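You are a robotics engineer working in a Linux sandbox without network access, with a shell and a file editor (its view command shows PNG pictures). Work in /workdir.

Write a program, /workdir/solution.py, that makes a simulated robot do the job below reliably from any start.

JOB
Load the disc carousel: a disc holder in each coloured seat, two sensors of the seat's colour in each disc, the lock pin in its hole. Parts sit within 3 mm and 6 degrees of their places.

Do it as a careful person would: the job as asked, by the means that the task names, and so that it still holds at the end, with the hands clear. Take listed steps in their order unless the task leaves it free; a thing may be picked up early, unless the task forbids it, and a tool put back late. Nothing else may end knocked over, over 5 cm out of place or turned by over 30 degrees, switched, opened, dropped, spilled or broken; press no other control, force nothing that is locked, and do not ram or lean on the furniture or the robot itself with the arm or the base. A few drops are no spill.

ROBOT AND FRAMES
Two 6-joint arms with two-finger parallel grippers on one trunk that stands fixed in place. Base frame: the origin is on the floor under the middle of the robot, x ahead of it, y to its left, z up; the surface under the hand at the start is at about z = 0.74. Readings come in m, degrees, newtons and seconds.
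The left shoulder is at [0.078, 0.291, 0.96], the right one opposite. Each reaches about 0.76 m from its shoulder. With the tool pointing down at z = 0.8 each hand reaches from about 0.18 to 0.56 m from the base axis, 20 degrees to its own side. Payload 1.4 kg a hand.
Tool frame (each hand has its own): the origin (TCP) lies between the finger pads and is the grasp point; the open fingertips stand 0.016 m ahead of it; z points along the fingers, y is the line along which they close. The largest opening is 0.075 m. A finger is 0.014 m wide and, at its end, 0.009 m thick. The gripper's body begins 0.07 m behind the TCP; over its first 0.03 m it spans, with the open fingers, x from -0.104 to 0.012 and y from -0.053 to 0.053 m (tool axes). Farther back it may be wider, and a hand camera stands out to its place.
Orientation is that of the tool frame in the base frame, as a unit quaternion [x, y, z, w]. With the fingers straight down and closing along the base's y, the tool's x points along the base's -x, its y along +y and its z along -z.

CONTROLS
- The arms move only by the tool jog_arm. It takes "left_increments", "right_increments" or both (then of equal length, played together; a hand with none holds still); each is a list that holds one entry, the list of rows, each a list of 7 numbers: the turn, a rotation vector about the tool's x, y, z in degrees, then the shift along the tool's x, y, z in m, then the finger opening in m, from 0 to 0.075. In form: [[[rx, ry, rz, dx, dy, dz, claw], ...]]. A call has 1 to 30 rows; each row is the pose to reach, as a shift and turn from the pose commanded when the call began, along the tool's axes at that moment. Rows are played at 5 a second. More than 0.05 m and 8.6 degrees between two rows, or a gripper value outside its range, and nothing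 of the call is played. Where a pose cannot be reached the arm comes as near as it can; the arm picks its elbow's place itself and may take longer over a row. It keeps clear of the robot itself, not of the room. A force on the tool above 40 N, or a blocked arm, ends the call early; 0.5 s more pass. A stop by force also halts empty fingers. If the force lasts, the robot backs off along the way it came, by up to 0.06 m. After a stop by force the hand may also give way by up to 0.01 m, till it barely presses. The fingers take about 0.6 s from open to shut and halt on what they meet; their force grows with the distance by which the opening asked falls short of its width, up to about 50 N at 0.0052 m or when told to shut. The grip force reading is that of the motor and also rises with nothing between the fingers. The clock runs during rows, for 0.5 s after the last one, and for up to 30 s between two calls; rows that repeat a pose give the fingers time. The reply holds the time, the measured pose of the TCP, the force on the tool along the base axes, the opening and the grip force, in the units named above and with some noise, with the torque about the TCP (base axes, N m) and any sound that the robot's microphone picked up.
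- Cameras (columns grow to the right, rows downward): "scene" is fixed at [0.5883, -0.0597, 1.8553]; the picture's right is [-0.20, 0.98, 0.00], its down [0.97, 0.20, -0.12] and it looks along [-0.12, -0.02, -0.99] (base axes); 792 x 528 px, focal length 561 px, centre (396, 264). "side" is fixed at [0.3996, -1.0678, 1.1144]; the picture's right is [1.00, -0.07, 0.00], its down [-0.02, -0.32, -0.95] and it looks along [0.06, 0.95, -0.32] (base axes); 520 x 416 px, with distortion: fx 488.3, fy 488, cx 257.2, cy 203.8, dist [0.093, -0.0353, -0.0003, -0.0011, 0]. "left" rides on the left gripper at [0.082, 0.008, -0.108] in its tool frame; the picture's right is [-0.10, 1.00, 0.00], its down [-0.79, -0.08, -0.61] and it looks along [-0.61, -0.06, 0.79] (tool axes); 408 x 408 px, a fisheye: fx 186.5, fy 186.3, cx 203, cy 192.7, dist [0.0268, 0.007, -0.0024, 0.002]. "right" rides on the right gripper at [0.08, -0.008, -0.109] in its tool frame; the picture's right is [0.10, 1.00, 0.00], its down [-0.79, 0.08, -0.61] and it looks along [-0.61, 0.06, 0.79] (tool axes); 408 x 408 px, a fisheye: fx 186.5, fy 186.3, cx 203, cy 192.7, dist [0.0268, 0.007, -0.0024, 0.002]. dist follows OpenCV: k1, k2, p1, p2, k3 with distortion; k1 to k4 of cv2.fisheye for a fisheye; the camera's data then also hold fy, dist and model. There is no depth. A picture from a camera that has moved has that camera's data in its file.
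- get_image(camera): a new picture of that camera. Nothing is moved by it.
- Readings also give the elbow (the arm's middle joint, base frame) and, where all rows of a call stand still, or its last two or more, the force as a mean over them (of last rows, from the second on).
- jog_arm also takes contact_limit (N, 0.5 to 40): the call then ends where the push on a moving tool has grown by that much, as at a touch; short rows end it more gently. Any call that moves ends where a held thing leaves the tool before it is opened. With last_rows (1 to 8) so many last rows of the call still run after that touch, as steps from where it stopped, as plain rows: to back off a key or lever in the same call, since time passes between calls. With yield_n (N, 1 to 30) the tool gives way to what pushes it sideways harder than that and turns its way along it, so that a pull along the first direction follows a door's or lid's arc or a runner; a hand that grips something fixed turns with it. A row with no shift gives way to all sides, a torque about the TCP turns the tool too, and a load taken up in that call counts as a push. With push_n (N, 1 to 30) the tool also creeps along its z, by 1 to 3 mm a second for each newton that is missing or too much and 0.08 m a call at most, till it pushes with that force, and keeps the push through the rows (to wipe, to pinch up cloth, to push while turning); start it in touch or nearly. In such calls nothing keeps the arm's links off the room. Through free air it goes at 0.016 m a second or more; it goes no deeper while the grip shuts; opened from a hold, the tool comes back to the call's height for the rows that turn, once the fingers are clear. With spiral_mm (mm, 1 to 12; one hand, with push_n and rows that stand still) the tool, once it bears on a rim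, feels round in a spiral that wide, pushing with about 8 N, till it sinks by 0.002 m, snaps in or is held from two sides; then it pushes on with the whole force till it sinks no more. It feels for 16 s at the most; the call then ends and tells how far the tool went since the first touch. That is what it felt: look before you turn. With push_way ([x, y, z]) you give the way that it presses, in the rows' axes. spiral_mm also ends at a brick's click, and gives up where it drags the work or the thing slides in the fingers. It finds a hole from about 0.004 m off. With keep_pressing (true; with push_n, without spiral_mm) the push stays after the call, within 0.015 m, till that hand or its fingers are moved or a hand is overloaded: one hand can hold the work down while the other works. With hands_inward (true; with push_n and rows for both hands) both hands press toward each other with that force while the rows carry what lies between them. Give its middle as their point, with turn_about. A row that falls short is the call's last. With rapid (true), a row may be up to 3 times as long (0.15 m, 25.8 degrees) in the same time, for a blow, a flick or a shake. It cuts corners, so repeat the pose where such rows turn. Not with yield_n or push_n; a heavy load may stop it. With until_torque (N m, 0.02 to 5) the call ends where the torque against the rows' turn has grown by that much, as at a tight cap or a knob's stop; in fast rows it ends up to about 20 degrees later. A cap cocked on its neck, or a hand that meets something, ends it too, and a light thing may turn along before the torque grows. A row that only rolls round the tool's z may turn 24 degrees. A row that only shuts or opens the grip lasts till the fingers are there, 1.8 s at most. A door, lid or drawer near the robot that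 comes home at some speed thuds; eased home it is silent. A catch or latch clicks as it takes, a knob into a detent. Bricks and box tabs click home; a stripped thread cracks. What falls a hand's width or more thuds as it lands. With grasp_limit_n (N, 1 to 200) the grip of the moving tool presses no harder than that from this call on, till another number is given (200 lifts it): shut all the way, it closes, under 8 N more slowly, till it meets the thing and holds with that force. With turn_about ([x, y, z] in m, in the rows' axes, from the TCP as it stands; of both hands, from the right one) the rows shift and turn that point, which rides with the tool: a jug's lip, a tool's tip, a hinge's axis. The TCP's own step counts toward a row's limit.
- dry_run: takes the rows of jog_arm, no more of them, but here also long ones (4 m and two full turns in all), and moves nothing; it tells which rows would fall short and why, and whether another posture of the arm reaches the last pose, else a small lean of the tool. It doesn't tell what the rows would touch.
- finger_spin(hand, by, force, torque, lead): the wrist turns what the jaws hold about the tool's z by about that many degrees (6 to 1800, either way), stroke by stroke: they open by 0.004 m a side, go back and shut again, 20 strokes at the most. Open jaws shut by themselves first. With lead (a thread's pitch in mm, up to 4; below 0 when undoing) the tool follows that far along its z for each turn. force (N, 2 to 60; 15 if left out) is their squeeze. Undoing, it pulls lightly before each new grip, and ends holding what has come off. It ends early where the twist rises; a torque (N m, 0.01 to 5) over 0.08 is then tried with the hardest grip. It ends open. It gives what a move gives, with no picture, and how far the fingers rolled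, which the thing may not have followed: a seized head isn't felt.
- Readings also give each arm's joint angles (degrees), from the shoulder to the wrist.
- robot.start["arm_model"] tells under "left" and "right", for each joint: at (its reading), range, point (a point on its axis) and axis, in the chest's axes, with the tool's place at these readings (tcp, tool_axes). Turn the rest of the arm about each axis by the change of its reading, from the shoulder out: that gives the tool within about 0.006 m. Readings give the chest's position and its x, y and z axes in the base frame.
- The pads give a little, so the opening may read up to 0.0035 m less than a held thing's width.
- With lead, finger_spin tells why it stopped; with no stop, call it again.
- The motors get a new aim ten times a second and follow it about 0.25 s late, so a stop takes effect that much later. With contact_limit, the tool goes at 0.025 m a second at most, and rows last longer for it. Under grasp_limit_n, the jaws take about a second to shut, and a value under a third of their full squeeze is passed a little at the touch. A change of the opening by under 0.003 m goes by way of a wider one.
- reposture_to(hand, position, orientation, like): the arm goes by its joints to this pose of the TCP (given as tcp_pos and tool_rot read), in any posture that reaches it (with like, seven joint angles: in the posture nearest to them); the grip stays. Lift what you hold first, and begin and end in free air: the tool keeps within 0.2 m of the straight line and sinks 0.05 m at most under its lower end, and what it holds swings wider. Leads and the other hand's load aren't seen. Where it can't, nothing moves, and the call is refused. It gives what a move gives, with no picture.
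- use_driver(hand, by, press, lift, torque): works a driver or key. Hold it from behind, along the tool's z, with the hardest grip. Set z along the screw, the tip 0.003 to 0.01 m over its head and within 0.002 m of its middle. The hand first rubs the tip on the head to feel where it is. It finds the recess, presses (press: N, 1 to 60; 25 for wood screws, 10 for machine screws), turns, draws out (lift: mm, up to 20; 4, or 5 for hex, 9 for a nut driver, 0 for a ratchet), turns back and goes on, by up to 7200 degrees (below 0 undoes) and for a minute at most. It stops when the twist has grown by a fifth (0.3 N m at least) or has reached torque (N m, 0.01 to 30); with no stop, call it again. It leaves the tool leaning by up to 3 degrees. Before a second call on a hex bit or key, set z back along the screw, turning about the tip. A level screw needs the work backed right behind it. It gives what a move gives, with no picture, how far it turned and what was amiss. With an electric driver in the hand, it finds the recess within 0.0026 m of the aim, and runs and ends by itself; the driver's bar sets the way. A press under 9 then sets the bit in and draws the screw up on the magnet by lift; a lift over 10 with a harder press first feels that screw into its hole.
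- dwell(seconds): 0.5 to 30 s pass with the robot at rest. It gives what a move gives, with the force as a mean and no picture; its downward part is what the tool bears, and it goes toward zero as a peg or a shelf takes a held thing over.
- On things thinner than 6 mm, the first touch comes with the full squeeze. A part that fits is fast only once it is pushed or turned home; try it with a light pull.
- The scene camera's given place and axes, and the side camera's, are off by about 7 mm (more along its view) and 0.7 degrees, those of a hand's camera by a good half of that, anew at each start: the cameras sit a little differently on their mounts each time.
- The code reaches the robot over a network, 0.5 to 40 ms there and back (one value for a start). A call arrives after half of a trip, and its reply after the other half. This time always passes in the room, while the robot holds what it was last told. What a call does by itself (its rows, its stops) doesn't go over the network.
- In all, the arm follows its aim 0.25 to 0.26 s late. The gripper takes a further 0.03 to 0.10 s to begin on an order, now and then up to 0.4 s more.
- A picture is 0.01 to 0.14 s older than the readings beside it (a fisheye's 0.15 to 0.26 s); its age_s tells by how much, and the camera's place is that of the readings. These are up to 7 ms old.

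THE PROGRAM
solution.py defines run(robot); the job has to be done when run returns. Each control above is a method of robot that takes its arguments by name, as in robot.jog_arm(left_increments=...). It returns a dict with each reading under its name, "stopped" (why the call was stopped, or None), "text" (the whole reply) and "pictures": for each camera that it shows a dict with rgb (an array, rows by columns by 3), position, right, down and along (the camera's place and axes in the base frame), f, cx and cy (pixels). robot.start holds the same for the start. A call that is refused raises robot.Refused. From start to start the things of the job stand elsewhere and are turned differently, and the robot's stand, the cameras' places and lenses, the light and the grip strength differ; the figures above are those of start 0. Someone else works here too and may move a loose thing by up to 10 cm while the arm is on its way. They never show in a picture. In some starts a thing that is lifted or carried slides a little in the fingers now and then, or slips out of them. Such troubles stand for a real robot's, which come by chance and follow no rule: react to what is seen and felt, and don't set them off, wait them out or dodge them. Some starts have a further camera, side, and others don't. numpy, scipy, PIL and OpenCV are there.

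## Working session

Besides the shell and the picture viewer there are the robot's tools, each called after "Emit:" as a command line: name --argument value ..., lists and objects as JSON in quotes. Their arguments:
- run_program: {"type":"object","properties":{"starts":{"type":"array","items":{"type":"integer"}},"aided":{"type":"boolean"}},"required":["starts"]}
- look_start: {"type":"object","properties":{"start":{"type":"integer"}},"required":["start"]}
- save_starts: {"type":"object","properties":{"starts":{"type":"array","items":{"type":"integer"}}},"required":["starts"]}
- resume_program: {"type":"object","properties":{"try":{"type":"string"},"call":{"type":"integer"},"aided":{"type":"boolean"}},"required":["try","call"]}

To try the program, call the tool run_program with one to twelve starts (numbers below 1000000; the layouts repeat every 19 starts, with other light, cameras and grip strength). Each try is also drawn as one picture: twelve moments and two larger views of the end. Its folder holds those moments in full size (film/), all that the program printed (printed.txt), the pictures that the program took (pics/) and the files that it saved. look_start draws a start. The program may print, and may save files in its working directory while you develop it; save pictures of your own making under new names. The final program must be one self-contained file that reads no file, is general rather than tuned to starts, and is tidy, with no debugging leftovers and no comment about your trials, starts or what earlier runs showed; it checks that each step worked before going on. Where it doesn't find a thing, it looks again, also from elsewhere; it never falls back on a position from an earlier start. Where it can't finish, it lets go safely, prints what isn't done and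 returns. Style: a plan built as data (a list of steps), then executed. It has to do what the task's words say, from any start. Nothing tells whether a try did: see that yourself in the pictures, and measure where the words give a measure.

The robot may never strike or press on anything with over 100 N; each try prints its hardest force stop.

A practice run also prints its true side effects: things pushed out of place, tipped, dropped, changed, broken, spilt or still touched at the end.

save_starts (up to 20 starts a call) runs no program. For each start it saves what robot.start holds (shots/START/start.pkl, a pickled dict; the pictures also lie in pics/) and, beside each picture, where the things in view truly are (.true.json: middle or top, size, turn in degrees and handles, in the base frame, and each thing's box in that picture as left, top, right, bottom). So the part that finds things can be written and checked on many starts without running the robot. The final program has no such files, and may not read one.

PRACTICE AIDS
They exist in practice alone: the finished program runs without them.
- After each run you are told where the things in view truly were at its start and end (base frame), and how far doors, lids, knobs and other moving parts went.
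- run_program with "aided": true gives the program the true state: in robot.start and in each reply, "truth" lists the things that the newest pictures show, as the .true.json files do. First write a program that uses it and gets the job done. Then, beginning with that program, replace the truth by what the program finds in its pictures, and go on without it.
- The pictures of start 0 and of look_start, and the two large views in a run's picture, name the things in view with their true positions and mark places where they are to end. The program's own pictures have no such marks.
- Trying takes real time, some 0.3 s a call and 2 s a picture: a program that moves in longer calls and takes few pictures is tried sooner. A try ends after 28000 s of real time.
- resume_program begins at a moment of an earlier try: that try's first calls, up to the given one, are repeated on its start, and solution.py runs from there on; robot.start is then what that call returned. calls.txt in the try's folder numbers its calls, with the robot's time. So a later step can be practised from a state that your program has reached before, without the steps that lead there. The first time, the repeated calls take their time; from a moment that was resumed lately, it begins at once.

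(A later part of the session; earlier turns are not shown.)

Emit:
run_program --starts '[0,16]'

```text
start 0: the program ran to its end; ended at 169 s after 167 calls; force stops 0; side effects: none; picture: runs/006_start0/film.png
truly, at the start (base frame, m): disc holder middle [0.4, 0.18, 0.75], turned 104.0 degrees; green-top sensor middle [0.673, -0.194, 0.758], turned -121.0 degrees; green-top sensor middle [0.59, -0.457, 0.758], turned 131.0 degrees; disc holder middle [0.365, 0.068, 0.75], turned -58.0 degrees; blue-top sensor middle [0.652, -0.051, 0.758], turned 102.0 degrees; blue-top sensor middle [0.325, -0.481, 0.758], turned 67.0 degrees; disc holder middle [0.447, 0.285, 0.75], turned -76.0 degrees; purple-top sensor middle [0.431, -0.261, 0.758], turned -131.0 degrees; purple-top sensor middle [0.437, -0.589, 0.758], turned -29.0 degrees; disc holder middle [0.635, 0.056, 0.75], turned 93.0 degrees; red-top sensor middle [0.354, -0.26, 0.758], turned -22.0 degrees; red-top sensor middle [0.335, -0.546, 0.758], turned 58.0 degrees; disc holder middle [0.482, 0.073, 0.75], turned 17.0 degrees; yellow-top sensor middle [0.486, -0.598, 0.758], turned -72.0 degrees; yellow-top sensor middle [0.324, -0.363, 0.758], turned 8.0 degrees; lock pin middle [0.672, -0.33, 0.763], turned -100.0 degrees
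truly, at the end (base frame, m): disc holder middle [0.4, 0.18, 0.75], turned 104.0 degrees; green-top sensor middle [0.673, -0.194, 0.758], turned -121.0 degrees; green-top sensor middle [0.59, -0.457, 0.758], turned 131.0 degrees; disc holder middle [0.365, 0.068, 0.75], turned -58.0 degrees; blue-top sensor middle [0.652, -0.051, 0.758], turned 102.0 degrees; blue-top sensor middle [0.325, -0.481, 0.758], turned 67.0 degrees; disc holder middle [0.447, 0.285, 0.75], turned -76.0 degrees; purple-top sensor middle [0.431, -0.261, 0.758], turned -131.0 degrees; purple-top sensor middle [0.437, -0.589, 0.758], turned -29.0 degrees; disc holder middle [0.635, 0.056, 0.75], turned 93.0 degrees; red-top sensor middle [0.354, -0.26, 0.758], turned -22.0 degrees; red-top sensor middle [0.335, -0.546, 0.758], turned 58.0 degrees; disc holder middle [0.482, 0.073, 0.75], turned 17.0 degrees; yellow-top sensor middle [0.486, -0.598, 0.758], turned -72.0 degrees; yellow-top sensor middle [0.324, -0.363, 0.758], turned 8.0 degrees; lock pin middle [0.672, -0.33, 0.763], turned -100.0 degrees
l True 406 0.96 [ 7.3 16.4 11.7] [ 1.06 -2.49  1.81]
l True 403 0.96 [9.2 4.5 4.8] [0.1  0.47 0.4 ]
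l True 441 0.98 [0.6 0.  1.7] [-0.07  0.12  0.17]
l True 328 0.93 [-1.9 -1.5 -2. ] [-0.02  0.25 -0.14]
l True 298 0.97 [ 0.9 -0.4  0.1] [-0.02  0.28  0.08]
l False 10 0.18 [ 0.2 -0.1  0.1] [0.01 0.1  0.11]
l True 379 0.94 [-2.  -2.9 -1.3] [ 0.36 -0.38 -0.14]
r True 374 0.99 [-12.2   1.6  -6.7] [-1.65 -0.06  2.81]
r True 380 1.0 [-0.2 -2.2 -0.5] [-0.06 -0.28 -0.1 ]
r True 421 1.0 [-1.4 -3.3 -1.8] [-0.11  0.14  0.04]
r True 343 0.98 [-1.3 -0.8 -1.4] [ 0.24  0.   -0.01]
r True 288 1.0 [ 1.3 -1.4 -1.1] [ 0.07 -0.02 -0.11]
r False 45 0.94 [-0.1 -0.6 -0.8] [ 0.11  0.03 -0.04]
r True 257 1.0 [-0.5  1.2  0.5] [-0.17  0.02  0.15]
[12.4 -8.3 -1.9] [ 0.12 -0.35  0.13] [[0.0, 0.97, -1.92, 2.59, -1.38, -2.44], [0.0, 0.04, 0.09, 0.27, 0.73, 0.0], [0.0, 0.0, 0.0, 0.14, 0.07, 0.0], [0.14, 0.06, 0.03, 0.0, 0.06, 0.04]] eye [-0.7  7.9  4. ] [-0.26 -0.04  0.54] fing [-1.01  6.87  6.28  0.11  0.17  0.24]
[  3.4 -11.7   0.2] [-0.17 -0.12 -1.01] [[0.0, -0.54, 0.09, -0.85, -1.92, 1.14], [0.0, 0.05, 0.1, 0.41, 0.66, 0.0], [0.0, 0.0, 0.0, 0.17, 0.04, 0.0], [0.11, 0.06, 0.04, 0.04, 0.03, 0.03]] eye [-0.8  1.5 -5.5] [-0.37 -0.11  0.21] fing [-1.35  0.08 -2.34  0.15  0.17 -0.08]
l [ 6.5  3.2  9.8 13.   0.8  1.6  2.9  8.9 15.4 11.2  1.9  1.3  5.8  3.6 14.5  7.7]
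l [1.4 2.1 1.5 2.4 2.7 3.1 3.7 1.6 0.6 1.4 8.3 2.8 4.2 2.  0.8 1.3]
l [2.6 2.5 1.8 0.7 1.5 2.6 1.4 0.9 1.3 1.2 1.8 1.3 1.3 1.3 1.3 0.7]
r [3.  2.  1.7 1.4 1.6 2.9 1.7 0.7 1.3 0.7 1.5 1.  3.  0.2 0.6 2. ]
r [1.7 3.9 1.6 1.3 1.2 2.1 1.  3.7 1.5 3.7 4.2 1.9 2.2 1.4 3.  1.3]
r [3.6 1.4 1.3 1.1 1.2 2.4 1.  1.8 1.  0.8 1.5 1.2 1.1 0.5 1.5 0.6]
real 196 in calls 189 calls 168

start 16: the program ran to its end; ended at 166 s after 167 calls; force stops 0; side effects: none; picture: runs/006_start16/film.png
truly, at the start (base frame, m): disc holder middle [0.277, 0.177, 0.75], turned -124.0 degrees; green-top sensor middle [0.198, -0.27, 0.758], turned -135.0 degrees; green-top sensor middle [0.395, -0.432, 0.758], turned -178.0 degrees; disc holder middle [0.392, 0.162, 0.75], turned 51.0 degrees; blue-top sensor middle [0.588, -0.354, 0.758], turned -150.0 degrees; blue-top sensor middle [0.372, -0.269, 0.758], turned 150.0 degrees; disc holder middle [0.208, 0.011, 0.75], turned 42.0 degrees; purple-top sensor middle [0.441, -0.5, 0.758], turned -145.0 degrees; purple-top sensor middle [0.508, -0.555, 0.758], turned -104.0 degrees; disc holder middle [0.44, 0.056, 0.75], turned 1.0 degrees; red-top sensor middle [0.188, -0.511, 0.758], turned 97.0 degrees; red-top sensor middle [0.284, -0.341, 0.758], turned 37.0 degrees; disc holder middle [0.288, 0.312, 0.75], turned -3.0 degrees; yellow-top sensor middle [0.171, -0.384, 0.758], turned 64.0 degrees; yellow-top sensor middle [0.434, -0.292, 0.758], turned 13.0 degrees; lock pin middle [0.276, -0.604, 0.763], turned 55.0 degrees
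truly, at the end (base frame, m): disc holder middle [0.277, 0.177, 0.75], turned -124.0 degrees; green-top sensor middle [0.198, -0.27, 0.758], turned -135.0 degrees; green-top sensor middle [0.395, -0.432, 0.758], turned -178.0 degrees; disc holder middle [0.392, 0.162, 0.75], turned 51.0 degrees; blue-top sensor middle [0.588, -0.354, 0.758], turned -150.0 degrees; blue-top sensor middle [0.372, -0.269, 0.758], turned 150.0 degrees; disc holder middle [0.208, 0.011, 0.75], turned 42.0 degrees; purple-top sensor middle [0.441, -0.5, 0.758], turned -145.0 degrees; purple-top sensor middle [0.508, -0.555, 0.758], turned -104.0 degrees; disc holder middle [0.44, 0.056, 0.75], turned 1.0 degrees; red-top sensor middle [0.188, -0.511, 0.758], turned 97.0 degrees; red-top sensor middle [0.284, -0.341, 0.758], turned 37.0 degrees; disc holder middle [0.288, 0.312, 0.75], turned -3.0 degrees; yellow-top sensor middle [0.171, -0.384, 0.758], turned 64.0 degrees; yellow-top sensor middle [0.434, -0.292, 0.758], turned 13.0 degrees; lock pin middle [0.276, -0.604, 0.763], turned 55.0 degrees
l True 388 0.98 [-1.8 12.9  4.4] [3.35 1.8  0.45]
l True 404 1.0 [ 3.  -2.1  0.2] [-0.49  0.46  0.42]
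l True 404 0.96 [1.1 0.3 2.3] [ 0.09 -0.36  0.1 ]
l True 378 0.99 [ 2.  -1.2 -2.6] [-0.02 -0.06 -0.2 ]
l True 352 0.99 [0.3 1.7 0.6] [-0.19  0.11 -0.03]
l False 40 0.83 [ 0.2  0.2 -0.4] [0.   0.04 0.02]
l True 372 0.98 [-2.3 -1.1 -0.4] [-0.06 -0.23 -0.13]
r True 402 1.0 [-11.   -3.   -6.6] [ 1.6  -0.99  0.14]
r True 351 0.96 [-6.5  2.1  4.4] [ 0.22 -0.25 -0.71]
r True 420 1.0 [ 1.6  2.1 -1.7] [-0.03  0.11 -0.18]
r True 332 0.95 [-0.3 -0.7 -1.5] [ 0.21 -0.17 -0.14]
r True 316 0.98 [-0.6 -1.8 -0.2] [-0.35 -0.08  0.03]
r False 32 1.1 [ 0.2  0.1 -0.1] [ 0.   -0.02  0.08]
r True 95 1.0 [-1.2  1.9  1.2] [-0.11  0.21  0.25]
[  2.  -20.8  -6.8] [ 0.11 -0.61  0.63] [[0.0, 0.56, -1.1, 4.35, 1.44, -0.0], [0.0, 0.07, 0.05, 0.47, 0.66, 0.0], [0.0, 0.0, 0.0, 0.22, 0.05, 0.0], [0.16, 0.05, 0.02, 0.07, 0.05, 0.07]] eye [ 1.6  0.9 -2.3] [-0.51 -0.01 -0.12] fing [ 1.58 -0.98  0.99 -0.15 -0.01 -0.02]
[  9.9 -20.8  -0.6] [-0.56 -0.69  0.46] [[0.0, -0.48, 1.27, 1.44, -0.35, 1.08], [0.0, 0.03, 0.08, 0.37, 0.67, 0.0], [0.0, 0.0, 0.0, 0.17, 0.06, 0.0], [0.15, 0.03, 0.05, 0.0, 0.07, 0.04]] eye [4.5 3.4 2.8] [-0.18 -0.31 -0.35] fing [ 3.38  1.9   5.9  -0.01 -0.06 -0.11]
l [3.2 2.3 1.5 1.7 1.4 2.3 2.4 1.1 0.5 1.4 1.1 1.8 1.2 1.6 1.7 1.1]
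l [3.3 3.5 2.9 0.7 2.1 2.3 0.6 0.2 2.2 0.9 1.1 0.7 1.2 0.7 0.9 0.4]
l [1.9 2.4 1.8 1.4 2.5 0.9 1.1 0.7 1.9 1.3 0.9 1.4 2.  1.5 0.6 0.4]
r [5.2 2.6 1.2 1.1 3.1 2.4 1.4 0.9 1.  0.7 1.6 0.5 2.  0.1 1.3 1.5]
r [3.4 2.6 0.9 0.9 2.  1.4 0.6 1.7 1.  1.2 0.9 1.6 1.2 0.9 1.7 1.4]
r [1.7 1.3 1.8 1.3 2.3 2.1 1.4 1.5 1.1 1.4 1.6 2.5 2.2 1.1 1.1 1. ]
real 198 in calls 191 calls 168
```

```bash
cd /workdir; ls; ls dev runs; wc -l src/*; cat src/p1_shapes.py
```

```text
dev
pics
runs
shots
solution.py
src
start0
tmp
dev:
base1.py
build.sh
cal0.py
cal1.py
cal2.py
cam0.py
col0.py
crop0.py
e5.py
ed.py
exp2.py
exp3.py
fing0.py
fr0.py
geo0.py
kin0.py
lay.py
lay0.py
lib.py
m1.py
m2.py
t0.py
t1.py
t2.py
t3.py
t4.py
wrap.py

runs:
002_start0
003_start0
004_start0
005_start0
005_start12
005_start16
006_start0
006_start16
  211 src/p1_shapes.py
  383 src/p2_vision.py
  337 src/p3_arm.py
  121 src/p4_plan.py
   38 src/p5_job.py
 1090 total
"""Load the disc carousel: five disc holders, two sensors in each, then the lock pin.

All work is done in the carousel's frame: origin on the table under its axle, x towards
the purple seat, z up. Lengths are in metres. The motors' readings are some degrees off,
so each arm is calibrated on the coloured seats, and every grasp and every insertion is
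aimed with the hand's camera.
"""
from collections import namedtuple
from dataclasses import dataclass

import cv2
import numpy as np
from scipy import ndimage
from scipy.spatial.transform import Rotation

MM = 0.001
DEG = np.pi / 180
X, Y, Z = np.eye(3)


class Trouble(Exception):
    """A step did not work."""


# ---------------------------------------------------------------- poses

def turn(axis, angle):
    """Rotation matrices about one unit axis."""
    x, y, z = axis
    cross = np.array([[0, -z, y], [z, 0, -x], [-y, x, 0]])
    angle = np.asarray(angle, float)[..., None, None]
    return np.eye(3) + np.sin(angle) * cross + (1 - np.cos(angle)) * (cross @ cross)


def pose(rotation=np.eye(3), position=(0, 0, 0)):
    position = np.asarray(position, float)
    frames = np.zeros(np.broadcast_shapes(rotation.shape[:-2], position.shape[:-1]) + (4, 4))
    frames[..., :3, :3], frames[..., :3, 3], frames[..., 3, 3] = rotation, position, 1
    return frames


def inverse(frame):
    return np.linalg.inv(frame)


def moved(frame, points):
    """The points of a frame, in its parent frame."""
    return points @ np.swapaxes(frame[..., :3, :3], -1, -2) + frame[..., None, :3, 3]


def lifted(frame, height):
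    return pose(position=height * Z) @ frame


def standing(x, y, z=0.0, yaw=0.0):
    return pose(turn(Z, yaw), (x, y, z))


def yaw_of(frame):
    return np.arctan2(frame[1, 0], frame[0, 0])


def nudge(steps):
    """The frames of (shift, rotation vector) six-vectors."""
    steps = np.asarray(steps, float)
    rotation = Rotation.from_rotvec(steps[..., 3:].reshape(-1, 3)).as_matrix()
    return pose(rotation.reshape(steps.shape[:-1] + (3, 3)), steps[..., :3])


def steps_of(frames):
    """The inverse of nudge."""
    vectors = Rotation.from_matrix(frames[..., :3, :3].reshape(-1, 3, 3)).as_rotvec()
    return np.concatenate([frames[..., :3, 3], vectors.reshape(frames.shape[:-2] + (3,))], -1)


def pointing(heading, tilt):
    """Tool axes with the fingers down, tilted towards a heading; they close across it."""
    return turn(Z, heading) @ turn(Y, -np.asarray(tilt)) @ np.diag([-1.0, 1.0, -1.0])


def unit(vectors):
    return vectors / (np.linalg.norm(vectors, axis=-1, keepdims=True) + 1e-12)


# ---------------------------------------------------------------- shapes

class Section:
    """A convex cross-section: a box with round corners, cut off at x = flat (all in mm)."""

    def __init__(self, half_x, half_y, corner=0.0, flat=np.inf):
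        self.half, self.corner, self.flat = np.array([half_x, half_y]) * MM, corner * MM, flat * MM
        angles = (np.arange(144) + 0.5) * 2.5 * DEG
        points = 1.5 * self.half * np.c_[np.cos(angles), np.sin(angles)]
        for _ in range(2):
            slopes = [self.gap(points + step) - self.gap(points - step) for step in np.eye(2) * 1e-5]
            self.normals = unit(np.stack(slopes, -1))
            for _ in range(30):
                points = points * (1 - self.gap(points) / self.half.max() / 1.5)[:, None]
        self.points = points

    def gap(self, points):
        """The distance of points from the section; below zero inside it."""
        beyond = np.abs(points[..., :2]) - self.half + self.corner
        u, v = beyond[..., 0], beyond[..., 1]
        box = np.hypot(np.maximum(u, 0), np.maximum(v, 0)) + np.minimum(np.maximum(u, v), 0)
        return np.maximum(box - self.corner, points[..., 0] - self.flat)

    def prism(self, low, high):
        return np.vstack([np.c_[self.points[::4], np.full(36, z)] for z in (low, high)])


def circle(radius, flat=np.inf):
    return Section(radius, radius, radius, flat)


TABLE_HEIGHT = 0.74
PLATE, PLATE_TOP = circle(136), 48 * MM
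RING, SEAT, RING_TOP = circle(37.2), circle(30.1, flat=26.6), PLATE_TOP + 2.5 * MM
SEAT_FLOOR = PLATE_TOP - 1.4 * MM
SEATS = {colour: standing(0, 0, SEAT_FLOOR, 72 * DEG * index) @ standing(92 * MM, 0)
         for index, colour in enumerate(("purple", "red", "yellow", "green", "blue"))}
DISC, DISC_HEIGHT = circle(29, flat=25), 20 * MM
MARK, MARK_PLACE = Section(1.65, 11), 23.4 * MM
SLOT, SLOT_DEPTH = Section(6.5, 15, 5), 9 * MM
SLOTS = {"inner": standing(-13 * MM, 0, DISC_HEIGHT - SLOT_DEPTH),
         "outer": standing(13 * MM, 0, DISC_HEIGHT - SLOT_DEPTH)}
PIN_SHAFT = circle(4.5)
LOCK_DEPTH = 24 * MM
LOCK = standing(-116 * MM, 0, PLATE_TOP - LOCK_DEPTH)

# A kind of part: its bulk, the piece of it that is told by colour, and where it is gripped.
Kind = namedtuple("Kind", "name bulk height head head_low grip_height")
DISC_KIND = Kind("disc holder", DISC, DISC_HEIGHT, DISC, 0.0, 15 * MM)
SENSOR_KIND = Kind("sensor", Section(5.5, 14, 3), 36 * MM, Section(5.5, 12.5, 2), 22 * MM, 29.5 * MM)
PIN_KIND = Kind("lock pin", circle(11.5), 46 * MM, circle(11), 24 * MM, 36 * MM)

# The parts by colour: kind, number, paint, and hue and saturation against the table's colour.
Sort = namedtuple("Sort", "kind count paint hue saturation")
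SORTS = {"black": Sort(DISC_KIND, 5, None, None, None),
         "green": Sort(SENSOR_KIND, 2, (55, 150, 75), 125, 0.55),
         "blue": Sort(SENSOR_KIND, 2, (55, 105, 205), -138, 0.55),
         "purple": Sort(SENSOR_KIND, 2, (150, 70, 180), -59, 0.40),
         "red": Sort(SENSOR_KIND, 2, (210, 55, 55), 3, 0.95),
         "yellow": Sort(SENSOR_KIND, 2, (235, 180, 45), 36, 0.80),
         "orange": Sort(PIN_KIND, 1, (230, 80, 35), 11, 1.2)}

# Upright prisms that the hands keep clear of: the carousel with its foot, racks and bin.
Obstacle = namedtuple("Obstacle", "section frame top")
STATION = [Obstacle(PLATE, standing(0, 0), RING_TOP),
           Obstacle(Section(136, 76), standing(0, 0), 12 * MM),
           Obstacle(Section(20, 111), standing(-3 * MM, -292 * MM), 13 * MM),
           Obstacle(Section(20, 111), standing(-95 * MM, -292 * MM), 13 * MM),
           Obstacle(Section(24, 24), standing(91 * MM, -235 * MM), 31 * MM),
           Obstacle(Section(120, 95), standing(395 * MM, 390 * MM), 130 * MM)]

# A finger's sections along the tool's z: z, near edge, far edge, thickness.
FINGER = MM * np.array([[17, 6.1, -6.2, 2.4], [8, 6.5, -14.2, 3.7], [0, 6.4, -20.3, 5.1],
                        [-10, 6.4, -26.5, 7.0], [-20, 7.1, -32.8, 10.3], [-32, 6.9, -40.7, 15.4],
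                        [-44, 7.3, -49.9, 20.1], [-50, 12, -90, 23], [-70, 12, -90, 23]])
PAD = 10 * MM * Z
WIDEST = 75 * MM


def finger_at(heights):
    return [np.interp(-heights, -FINGER[:, 0], column) for column in FINGER[:, 1:].T]


def finger_points(opening, heights, across):
    """Points of both fingers, by finger and height."""
    near, far, thickness = finger_at(heights)
    x = near[:, None] + (far - near)[:, None] * np.linspace(0, 1, across)
    faces = [np.stack(np.broadcast_arrays(x, y, heights[:, None]), -1)
             for y in (opening / 2, opening / 2 + thickness[:, None])]
    finger = np.concatenate(faces, 1)
    return np.stack([finger, finger * (1, -1, 1)])


def box_points(low, high, counts):
    axes = [np.linspace(*span) for span in zip(low, high, counts)]
    return MM * np.stack(np.meshgrid(*axes), -1).reshape(-1, 3)


BODY = box_points((-104, -53, -70), (12, 53, -100), (7, 7, 2))
CAMERA_BOX = box_points((72, -22, -134), (105, 22, -103), (3, 3, 2))


def hand_points(opening):
    heights = MM * np.array([17, 12, 6, 0, -8, -16, -25, -35, -44, -50])
    return np.vstack([finger_points(opening, heights, 4).reshape(-1, 3), BODY, CAMERA_BOX])


@dataclass(eq=False)
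class Part:
    colour: str
    frame: np.ndarray
    grain: float = np.inf
    match: float = 0.0
    place: tuple = None

    @property
    def kind(self):
        return SORTS[self.colour].kind

    @property
    def obstacle(self):
        return Obstacle(self.kind.bulk, self.frame, self.frame[2, 3] + self.kind.height)

    def distance(self, other):
        return np.linalg.norm(self.frame[:2, 3] - other.frame[:2, 3])
```

```bash
cd /workdir; cat src/p2_vision.py
```

```text
# ---------------------------------------------------------------- pictures

def camera_pose(picture):
    axes = np.c_[picture["right"], picture["down"], picture["along"]]
    return pose(Rotation.from_matrix(axes).as_matrix(), picture["position"])


class View:
    """A picture, its camera's pose, and which of its pixels are hidden."""

    def __init__(self, picture, frame):
        self.lens, self.frame = picture, frame
        self.rgb = picture["rgb"].astype(np.float32)
        self.hidden = np.zeros(self.rgb.shape[:2], np.uint8)
        if picture.get("model") == "fisheye":
            rows, columns = np.indices(self.hidden.shape)
            self.hidden[np.hypot(columns - picture["cx"], rows - picture["cy"]) > 1.16 * picture["f"]] = 1

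    def pixels(self, points):
        """Where points given in the camera's frame show."""
        lens, across, depth = self.lens, points[..., :2], points[..., 2:]
        focal = np.array([lens["f"], lens.get("fy", lens["f"])])
        centre = np.array([lens["cx"], lens["cy"]])
        if lens.get("model") != "fisheye":
            return focal * across / np.maximum(depth, MM) + centre - 0.5
        radius = np.hypot(across[..., :1], across[..., 1:]) + 1e-12
        angle = np.minimum(np.arctan2(radius, depth), 1.6)
        return focal * across / radius * angle * np.polyval([*lens["dist"][::-1], 1], angle ** 2) + centre

    def project(self, points):
        return self.pixels((points - self.frame[:3, 3]) @ self.frame[:3, :3])

    def cover(self, solids):
        """A mask of the pixels of convex solids, each given by its corners."""
        mask = np.zeros_like(self.hidden)
        for corners in solids:
            outline = cv2.convexHull(np.rint(self.project(corners) * 16).astype(np.int32))
            cv2.fillConvexPoly(mask, outline, 1, shift=4)
        return mask

    def sample(self, pixels, hidden):
        """The colours at pixels, and whether they are in sight."""
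        pixels = pixels.astype(np.float32)
        colours = cv2.remap(self.rgb, pixels, None, cv2.INTER_CUBIC)
        return colours, cv2.remap(hidden, pixels, None, cv2.INTER_NEAREST, borderValue=1) == 0

    def plan(self, low, high, height, step):
        """A level plane's grid points and their pixels; rows run along x."""
        x, y = [np.arange(a, b, step) for a, b in zip(low, high)]
        grid = np.stack(np.broadcast_arrays(x[:, None], y[None, :], height), -1)
        return grid, self.project(grid)


def hand_solids(tool, opening):
    fingers = finger_points(opening, FINGER[:, 0], 2)
    pieces = [finger[k:k + 2].reshape(-1, 3) for finger in fingers for k in range(len(FINGER) - 1)]
    return [moved(tool, piece) for piece in pieces + [BODY]]


def solid_of(part):
    return moved(part.frame, part.kind.bulk.prism(0, part.kind.height))


# ---------------------------------------------------------------- edges

# An edge is a row: point, direction along it, direction outward, and the tint that fades outward.
BRIGHT = np.ones(3) / np.sqrt(3)


def tint_of(colour):
    paint = SORTS[colour].paint
    return -BRIGHT if paint is None else unit(paint - np.mean(paint))


def edge_rows(points, along, outward, tint):
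    return np.stack(np.broadcast_arrays(points, along, outward, tint), 1)


def level_edges(points, heights, normals, tint):
    outward = np.c_[normals, np.zeros(len(normals))]
    return edge_rows(np.c_[points, heights], np.cross(Z, outward), outward, tint)


def moved_edges(frame, edges):
    edges = edges.copy()
    edges[:, :3] = edges[:, :3] @ frame[:3, :3].T
    edges[:, 0] += frame[:3, 3]
    return edges


def solid_edges(section, low, high, eye, tint):
    """The outline of a prism as it is seen from a point above it."""
    facing = ((eye[:2] - section.points) * section.normals).sum(1) > 0
    edges = [level_edges(section.points, np.where(facing, low, high), section.normals, tint)[::3]]
    heights = np.arange(low + 2 * MM, high - 1.5 * MM, 2.5 * MM)
    for index in np.flatnonzero(facing != np.roll(facing, 1)):
        points = np.c_[np.tile(section.points[index], (len(heights), 1)), heights]
        side = unit(np.cross(np.r_[eye[:2] - section.points[index], 0], Z))
        edges.append(edge_rows(points, Z, side * np.sign(side[:2] @ section.points[index]), tint))
    return np.concatenate(edges)


def pocket_edges(section, low, high, eye, tint):
    """The outline of what is seen of a pocket's floor; the tint is the floor's."""
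    near = ((eye[:2] - section.points) * section.normals).sum(1) > 0
    own, other = np.where(near, high, low), np.where(near, low, high)
    through = eye[:2] + (section.points - eye[:2]) * ((eye[2] - other) / (eye[2] - own))[:, None]
    seen = section.gap(through) < -np.where(near, 0.1, 0.05) * (high - low)
    return level_edges(section.points, own, section.normals, tint)[::3][seen[::3]]


def seat_edges(eye):
    edges = []
    for colour, seat in SEATS.items():
        local, top = moved(inverse(seat), eye[None])[0], RING_TOP - SEAT_FLOOR
        ring = solid_edges(RING, PLATE_TOP - SEAT_FLOOR, top, local, tint_of(colour))
        floor = pocket_edges(SEAT, 0, top, local, -tint_of(colour))
        edges.append(moved_edges(seat, np.concatenate([ring, floor])))
    return np.concatenate(edges)


def part_edges(colour, eye, seated=False):
    """The edges of a part in its own frame, for an eye given in that frame."""
    kind = SORTS[colour].kind
    edges = solid_edges(kind.head, kind.head_low, kind.height, eye, tint_of(colour))
    if kind is not DISC_KIND:
        return edges
    x, y, z = edges[:, 0].T
    marked = (x > DISC.flat - MM) & (np.abs(y) < 12.5 * MM) & (z > 0)
    edges = [edges[~marked & ~(seated & (z < 6 * MM))]]
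    mark = solid_edges(MARK, kind.height, kind.height, eye, BRIGHT)
    edges.append(moved_edges(standing(MARK_PLACE, 0), mark[mark[:, 2, 0] < 0.5]))
    for slot in SLOTS.values():
        local = moved(inverse(slot), eye[None])[0]
        edges.append(moved_edges(slot, pocket_edges(SLOT, 0, SLOT_DEPTH, local, BRIGHT))[::2])
    return np.concatenate(edges)


def finger_edges(opening):
    """The outline of the fingers as the hand's camera sees it, in the tool frame."""
    heights = np.arange(13, -42, -2.5) * MM
    near, far, thickness = finger_at(heights)
    outer = np.c_[near, opening / 2 + thickness, heights]
    inner = np.c_[far, np.full(len(far), opening / 2), heights][heights > -28 * MM]
    tip = np.array([[near[0], opening / 2 + 1.2 * MM, FINGER[0, 0]]])
    edges = np.concatenate([edge_rows(outer, np.gradient(outer, axis=0), Y, -BRIGHT),
                            edge_rows(inner, np.gradient(inner, axis=0), -Y, -BRIGHT),
                            edge_rows(tip, Y, Z, -BRIGHT)])
    mirrored = edges.copy()
    mirrored[:, :3, 1] *= -1
    return np.concatenate([edges, mirrored])


def trace(view, hidden, frame, edges, reach):
    """Look across each edge, up to reach pixels, for the fall of its tint.

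    The frame is the edges' in the camera's. Gives the edges' points that were found,
    the pixels and normals at which they were, and how many edges were in sight.
    """
    points = moved(frame, edges[:, 0])
    start = view.pixels(points)
    along, outward = [view.pixels(points + 1e-5 * unit(edges[:, k]) @ frame[:3, :3].T) - start
                      for k in (1, 2)]
    normals = unit(along[:, ::-1] * (1, -1))
    normals *= np.sign((normals * outward).sum(1, keepdims=True))
    offsets = np.arange(-reach - 2, reach + 2.01, 0.25)
    colours, seen = view.sample(start[:, None] + offsets[:, None] * normals[:, None], hidden)
    tinted = (colours * edges[:, None, 3]).sum(-1)
    fall = -4 * ndimage.gaussian_filter1d(tinted, 2.5, axis=1, order=1)
    seen = ndimage.minimum_filter1d(seen.astype(np.uint8), 13, axis=1) > 0
    peaks = (fall >= np.roll(fall, 1, 1)) & (fall >= np.roll(fall, -1, 1)) & (fall > 4) & seen
    merit = np.where(peaks & (np.abs(offsets) <= reach), fall / (1 + (offsets / reach) ** 2), 0)
    found = np.flatnonzero(merit.max(1) > 0)
    best = merit[found].argmax(1)
    before, at, after = [fall[found, best + k] for k in (-1, 0, 1)]
    offset = offsets[best] + 0.125 * (before - after) / (before - 2 * at + after - 1e-9)
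    pixels = start[found] + offset[:, None] * normals[found]
    return edges[found, 0], pixels, normals[found], seen[:, len(offsets) // 2].sum()


Fit = namedtuple("Fit", "steps information matched share")


def fit_edges(sights, spread, reaches):
    """The six-vector, near zero by the given spread, that lays edges on their pictures.

    A sight is a view, its hidden pixels, a function from six-vectors to the edges' frames
    in the camera's frame, and a function from the eye's place in that frame to the edges.
    """
    spread = np.diag(spread) if np.ndim(spread) == 1 else spread
    state, probes = np.zeros(6), np.vstack([np.zeros(6), 1e-6 * np.eye(6)])
    for reach in reaches:
        traces = []
        for view, hidden, frames, edges in sights:
            frame = frames(spread @ state)
            traces.append(trace(view, hidden, frame, edges(inverse(frame)[:3, 3]), reach))
        for _ in range(3):
            misses = np.hstack([((view.pixels(moved(frames(spread @ state + probes), points))
                                  - pixels) * normals).sum(-1)
                                for (view, _, frames, _), (points, pixels, normals, _) in zip(sights, traces)])
            miss, slopes = misses[0], (misses[1:] - misses[0]) / 1e-6
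            tolerance = reach / 4
            weights = 1 / (tolerance ** 2 + miss ** 2) / 4
            information = (slopes * weights) @ slopes.T
            state = state - np.linalg.solve(spread.T @ information @ spread + np.eye(6),
                                            spread.T @ (slopes @ (weights * miss)) + state)
    matched = int((np.abs(miss) < 0.8).sum())
    return Fit(spread @ state, information, matched, matched / max(sum(t[3] for t in traces), 1))


def fit_part(view, hidden, colour, frame, spread, reaches, seated=False):
    """A part's frame fitted to its edges; the spread is along and about its own axes."""
    relative = inverse(view.frame) @ frame
    sight = (view, hidden, lambda steps: relative @ nudge(steps), lambda eye: part_edges(colour, eye, seated))
    fit = fit_edges([sight], np.array(spread), reaches)
    return frame @ nudge(fit.steps), fit


# ---------------------------------------------------------------- finding things

def peak_of(scores):
    return np.unravel_index(scores.argmax(), scores.shape)


def round_kernel(inner, outer, step):
    span = np.arange(-round(outer / step), round(outer / step) + 1) * step
    radius = np.hypot(span[:, None], span[None, :])
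    kernel = ((radius >= inner) & (radius <= outer)).astype(np.float32)
    return kernel / kernel.sum()


def find_seats(view, centre, half, yaws):
    """The carousel's frame, roughly, from where the five coloured rings show."""
    step = 3 * MM
    grid, pixels = view.plan(np.subtract(centre, half), np.add(centre, half), RING_TOP, step)
    colours, seen = view.sample(pixels, view.hidden)
    rings = {}
    for colour in SEATS:
        tinted = (colours @ tint_of(colour) * seen).astype(np.float32)
        band, inside, outside = [cv2.filter2D(tinted, -1, round_kernel(a * MM, b * MM, step))
                                 for a, b in ((29.5, 37.5), (0, 25), (40, 44))]
        rings[colour] = np.sqrt(np.maximum(band - (inside + outside) / 2, 0))
    best = (-1, None)
    for yaw in yaws:
        scores = sum(ndimage.shift(rings[colour], -(turn(Z, yaw) @ seat[:3, 3])[:2] / step, order=0)
                     for colour, seat in SEATS.items())
        if scores.max() > best[0]:
            best = (scores.max(), standing(*grid[peak_of(scores)][:2], 0, yaw))
    return best[1]


def table_colour(view, hidden):
    """The table's colour in a view."""
    _, pixels = view.plan((-0.17, -0.5), (0.2, 0.5), 0, 8 * MM)
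    colours, seen = view.sample(pixels, hidden)
    colours = colours[seen & (colours.min(-1) > 50)]
    if len(colours) < 50:
        return np.array([140.0, 160.0, 175.0])
    warmth = colours[:, 0] / colours[:, 2]
    return np.median(colours[warmth <= np.percentile(warmth, 60)], 0)


def likeness(colours, table, colour):
    """How well pixels agree with a sort of part, or with the table: from 0 to 1."""
    relative = (np.maximum(colours, 0) + 4) / (table + 4)
    red, green, blue = np.moveaxis(relative, -1, 0)
    brightness = (red + green + blue) / 3
    chroma = ((2 * red - green - blue) / np.sqrt(6) + 1j * (green - blue) / np.sqrt(2)) / brightness
    if colour in ("table", "black"):
        plain = np.clip(3 - np.abs(chroma) / 0.04, 0, 1) * np.clip((brightness - 0.4) / 0.15, 0, 1)
        dark = np.clip((0.9 - brightness) / 0.12, 0, 1) * np.clip(5 - np.abs(chroma) / 0.1, 0, 1)
        return plain if colour == "table" else dark * (1 - plain)
    sort = SORTS[colour]
    off_hue = np.abs(np.angle(chroma * np.exp(-1j * sort.hue * DEG))) / DEG
    leeway = 11 if abs(sort.hue) < 45 else 22
    return np.clip(np.abs(chroma) / sort.saturation * 4 - 1.3, 0, 1) * np.clip(2 - off_hue / leeway, 0, 1)


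def overlap(view, hidden, table, colour, frames):
    """How well a part at each of some frames explains the colours round it: from 0 to 1."""
    kind = SORTS[colour].kind
    middle = (kind.head_low + kind.height) / 2
    centre, half = frames[0][:3, 3], kind.head.half.max() + 12 * MM
    _, pixels = view.plan(centre[:2] - half, centre[:2] + half, centre[2] + middle, half / 20)
    colours, seen = view.sample(pixels, hidden)
    alike = likeness(colours, table, colour)[seen]
    scores = []
    for frame in frames:
        corners = view.project(moved(frame, kind.head.prism(kind.head_low, kind.height)))
        outline = cv2.convexHull(corners.astype(np.float32))[:, 0]
        normals = unit(np.roll(outline, -1, 0) - outline)[:, ::-1] * (1, -1)
        depth = (pixels[seen] @ normals.T - (outline * normals).sum(1)).max(1, initial=-np.inf)
        inside = np.clip(0.5 - depth, 0, 1)
        scores.append(np.minimum(inside, alike).sum() / (np.maximum(inside, alike).sum() + 1e-6))
    return np.array(scores) * min(1.0, seen.mean() / 0.6)


def mark_yaw(view, hidden, frame):
    """The yaw at which a disc's white mark and slots show best."""
    yaws = np.arange(0, 360, 4) * DEG
    mark = box_points((23, -9, 20), (24, 9, 20), (2, 7, 1))
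    beside = np.vstack([box_points((19, side * 16, 20), (21, side * 17, 20), (2, 2, 1)) for side in (-1, 1)]
                       + [box_points((-23.5, -9, 20), (-25, 9, 20), (2, 5, 1)),
                          box_points((0, -20, 20), (0, 20, 20), (1, 9, 1))])
    frames = pose(turn(Z, yaws), frame[:3, 3])
    levels = []
    for points in (mark, beside):
        colours, seen = view.sample(view.project(moved(frames, points)), hidden)
        levels.append((colours.min(-1) * seen).sum(1) / np.maximum(seen.sum(1), 4))
    return yaws[np.argmax(levels[0] - levels[1])]


def examine(view, hidden, table, colour, frame):
    """The part that stands about at a frame, fitted to its outline."""
    kind = SORTS[colour].kind
    grain = np.linalg.norm(frame[:3, 3] - view.frame[:3, 3]) / view.lens["f"]
    reach = np.clip(4 * MM / grain, 2, 6)
    if kind is DISC_KIND:
        frame = standing(*frame[:3, 3], mark_yaw(view, hidden, frame))
        frame, _ = fit_part(view, hidden, colour, frame, (4 * MM, 4 * MM, 0, 0, 0, 0), (reach, 2))
        frame = standing(*frame[:3, 3], mark_yaw(view, hidden, frame))
    elif kind is SENSOR_KIND:
        frames = [standing(*frame[:3, 3], yaw) for yaw in np.arange(0, 180, 12) * DEG]
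        frame = frames[overlap(view, hidden, table, colour, frames).argmax()]
    spread = (3 * MM, 3 * MM, 0, 0, 0, 0 if kind is PIN_KIND else 10 * DEG)
    frame, fit = fit_part(view, hidden, colour, frame, spread, (reach, 2.5, 2, 1.5))
    return Part(colour, frame, grain, overlap(view, hidden, table, colour, [frame])[0] * np.sqrt(fit.share))


def find_parts(view, hidden, low, high, colours=SORTS):
    """The parts that stand on the table within a rectangle, with how well each matches."""
    step, rim = 2 * MM, 50 * MM
    table = table_colour(view, hidden)
    plans, parts = {}, []
    for colour in colours:
        kind = SORTS[colour].kind
        if kind not in plans:
            height = (kind.head_low + kind.height) / 2
            grid, pixels = view.plan(np.subtract(low, rim), np.add(high, rim), height, step)
            shown, seen = view.sample(pixels, hidden)
            size = kind.head.half.max()
            around = round_kernel(size + 6 * MM, size + 16 * MM, step)
            on_table = cv2.filter2D(likeness(shown, table, "table") * seen, -1, around) > 0.2
            within = ((grid[..., :2] > low) & (grid[..., :2] < high)).all(-1)
            plans[kind] = grid, shown, seen, within & on_table, size, around
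        grid, shown, seen, possible, size, around = plans[kind]
        alike = likeness(shown, table, colour) * seen
        scores = cv2.filter2D(alike, -1, round_kernel(0, size, step)) - cv2.filter2D(alike, -1, around)
        scores = cv2.GaussianBlur(scores, (0, 0), 1.5) * possible
        for _ in range(SORTS[colour].count + 2):
            if scores.max() < 0.25:
                break
            centre = grid[peak_of(scores)]
            scores[np.linalg.norm(grid - centre, axis=-1) < 1.6 * size] = 0
            parts.append(examine(view, hidden, table, colour, standing(*centre[:2])))
    return parts


def find_backdrop(view):
    """Where the free table ends behind the carousel, at the instruction card: x for each y."""
    hidden = view.hidden | view.cover([PLATE.prism(0, RING_TOP)])
    grid, pixels = view.plan((0.14, -0.7), (0.5, 0.7), 0, 2 * MM)
    colours, seen = view.sample(pixels, hidden)
    other = seen & (likeness(colours, table_colour(view, hidden), "table") < 0.5)
    other = ndimage.binary_opening(ndimage.binary_closing(other, np.ones((3, 3))), np.ones((10, 45)))
    other[-1] = True
    ends = grid[other.argmax(0), 0, 0]
    middle = np.abs(grid[0, :, 1]) < 0.35
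    return grid[0, middle, 1], ndimage.minimum_filter1d(ends, 11)[middle]


def locate_carousel(picture):
    """The scene camera's view in the carousel's frame, and that frame in the base frame."""
    table = standing(0, 0, TABLE_HEIGHT)
    view = View(picture, inverse(table) @ camera_pose(picture))
    rough = find_seats(view, (0.42, 0.0), (0.36, 0.5), np.arange(-180, 180, 3) * DEG)
    relative = inverse(view.frame) @ rough
    sight = (view, view.hidden, lambda steps: relative @ nudge(steps), seat_edges)
    fit = fit_edges([sight], np.array([6 * MM, 6 * MM, 0, 0, 0, 3 * DEG]), (4, 3, 2, 2))
    view.frame = inverse(relative @ nudge(fit.steps))
    return (view, table @ rough @ nudge(fit.steps)) if fit.matched > 120 else (None, None)
```

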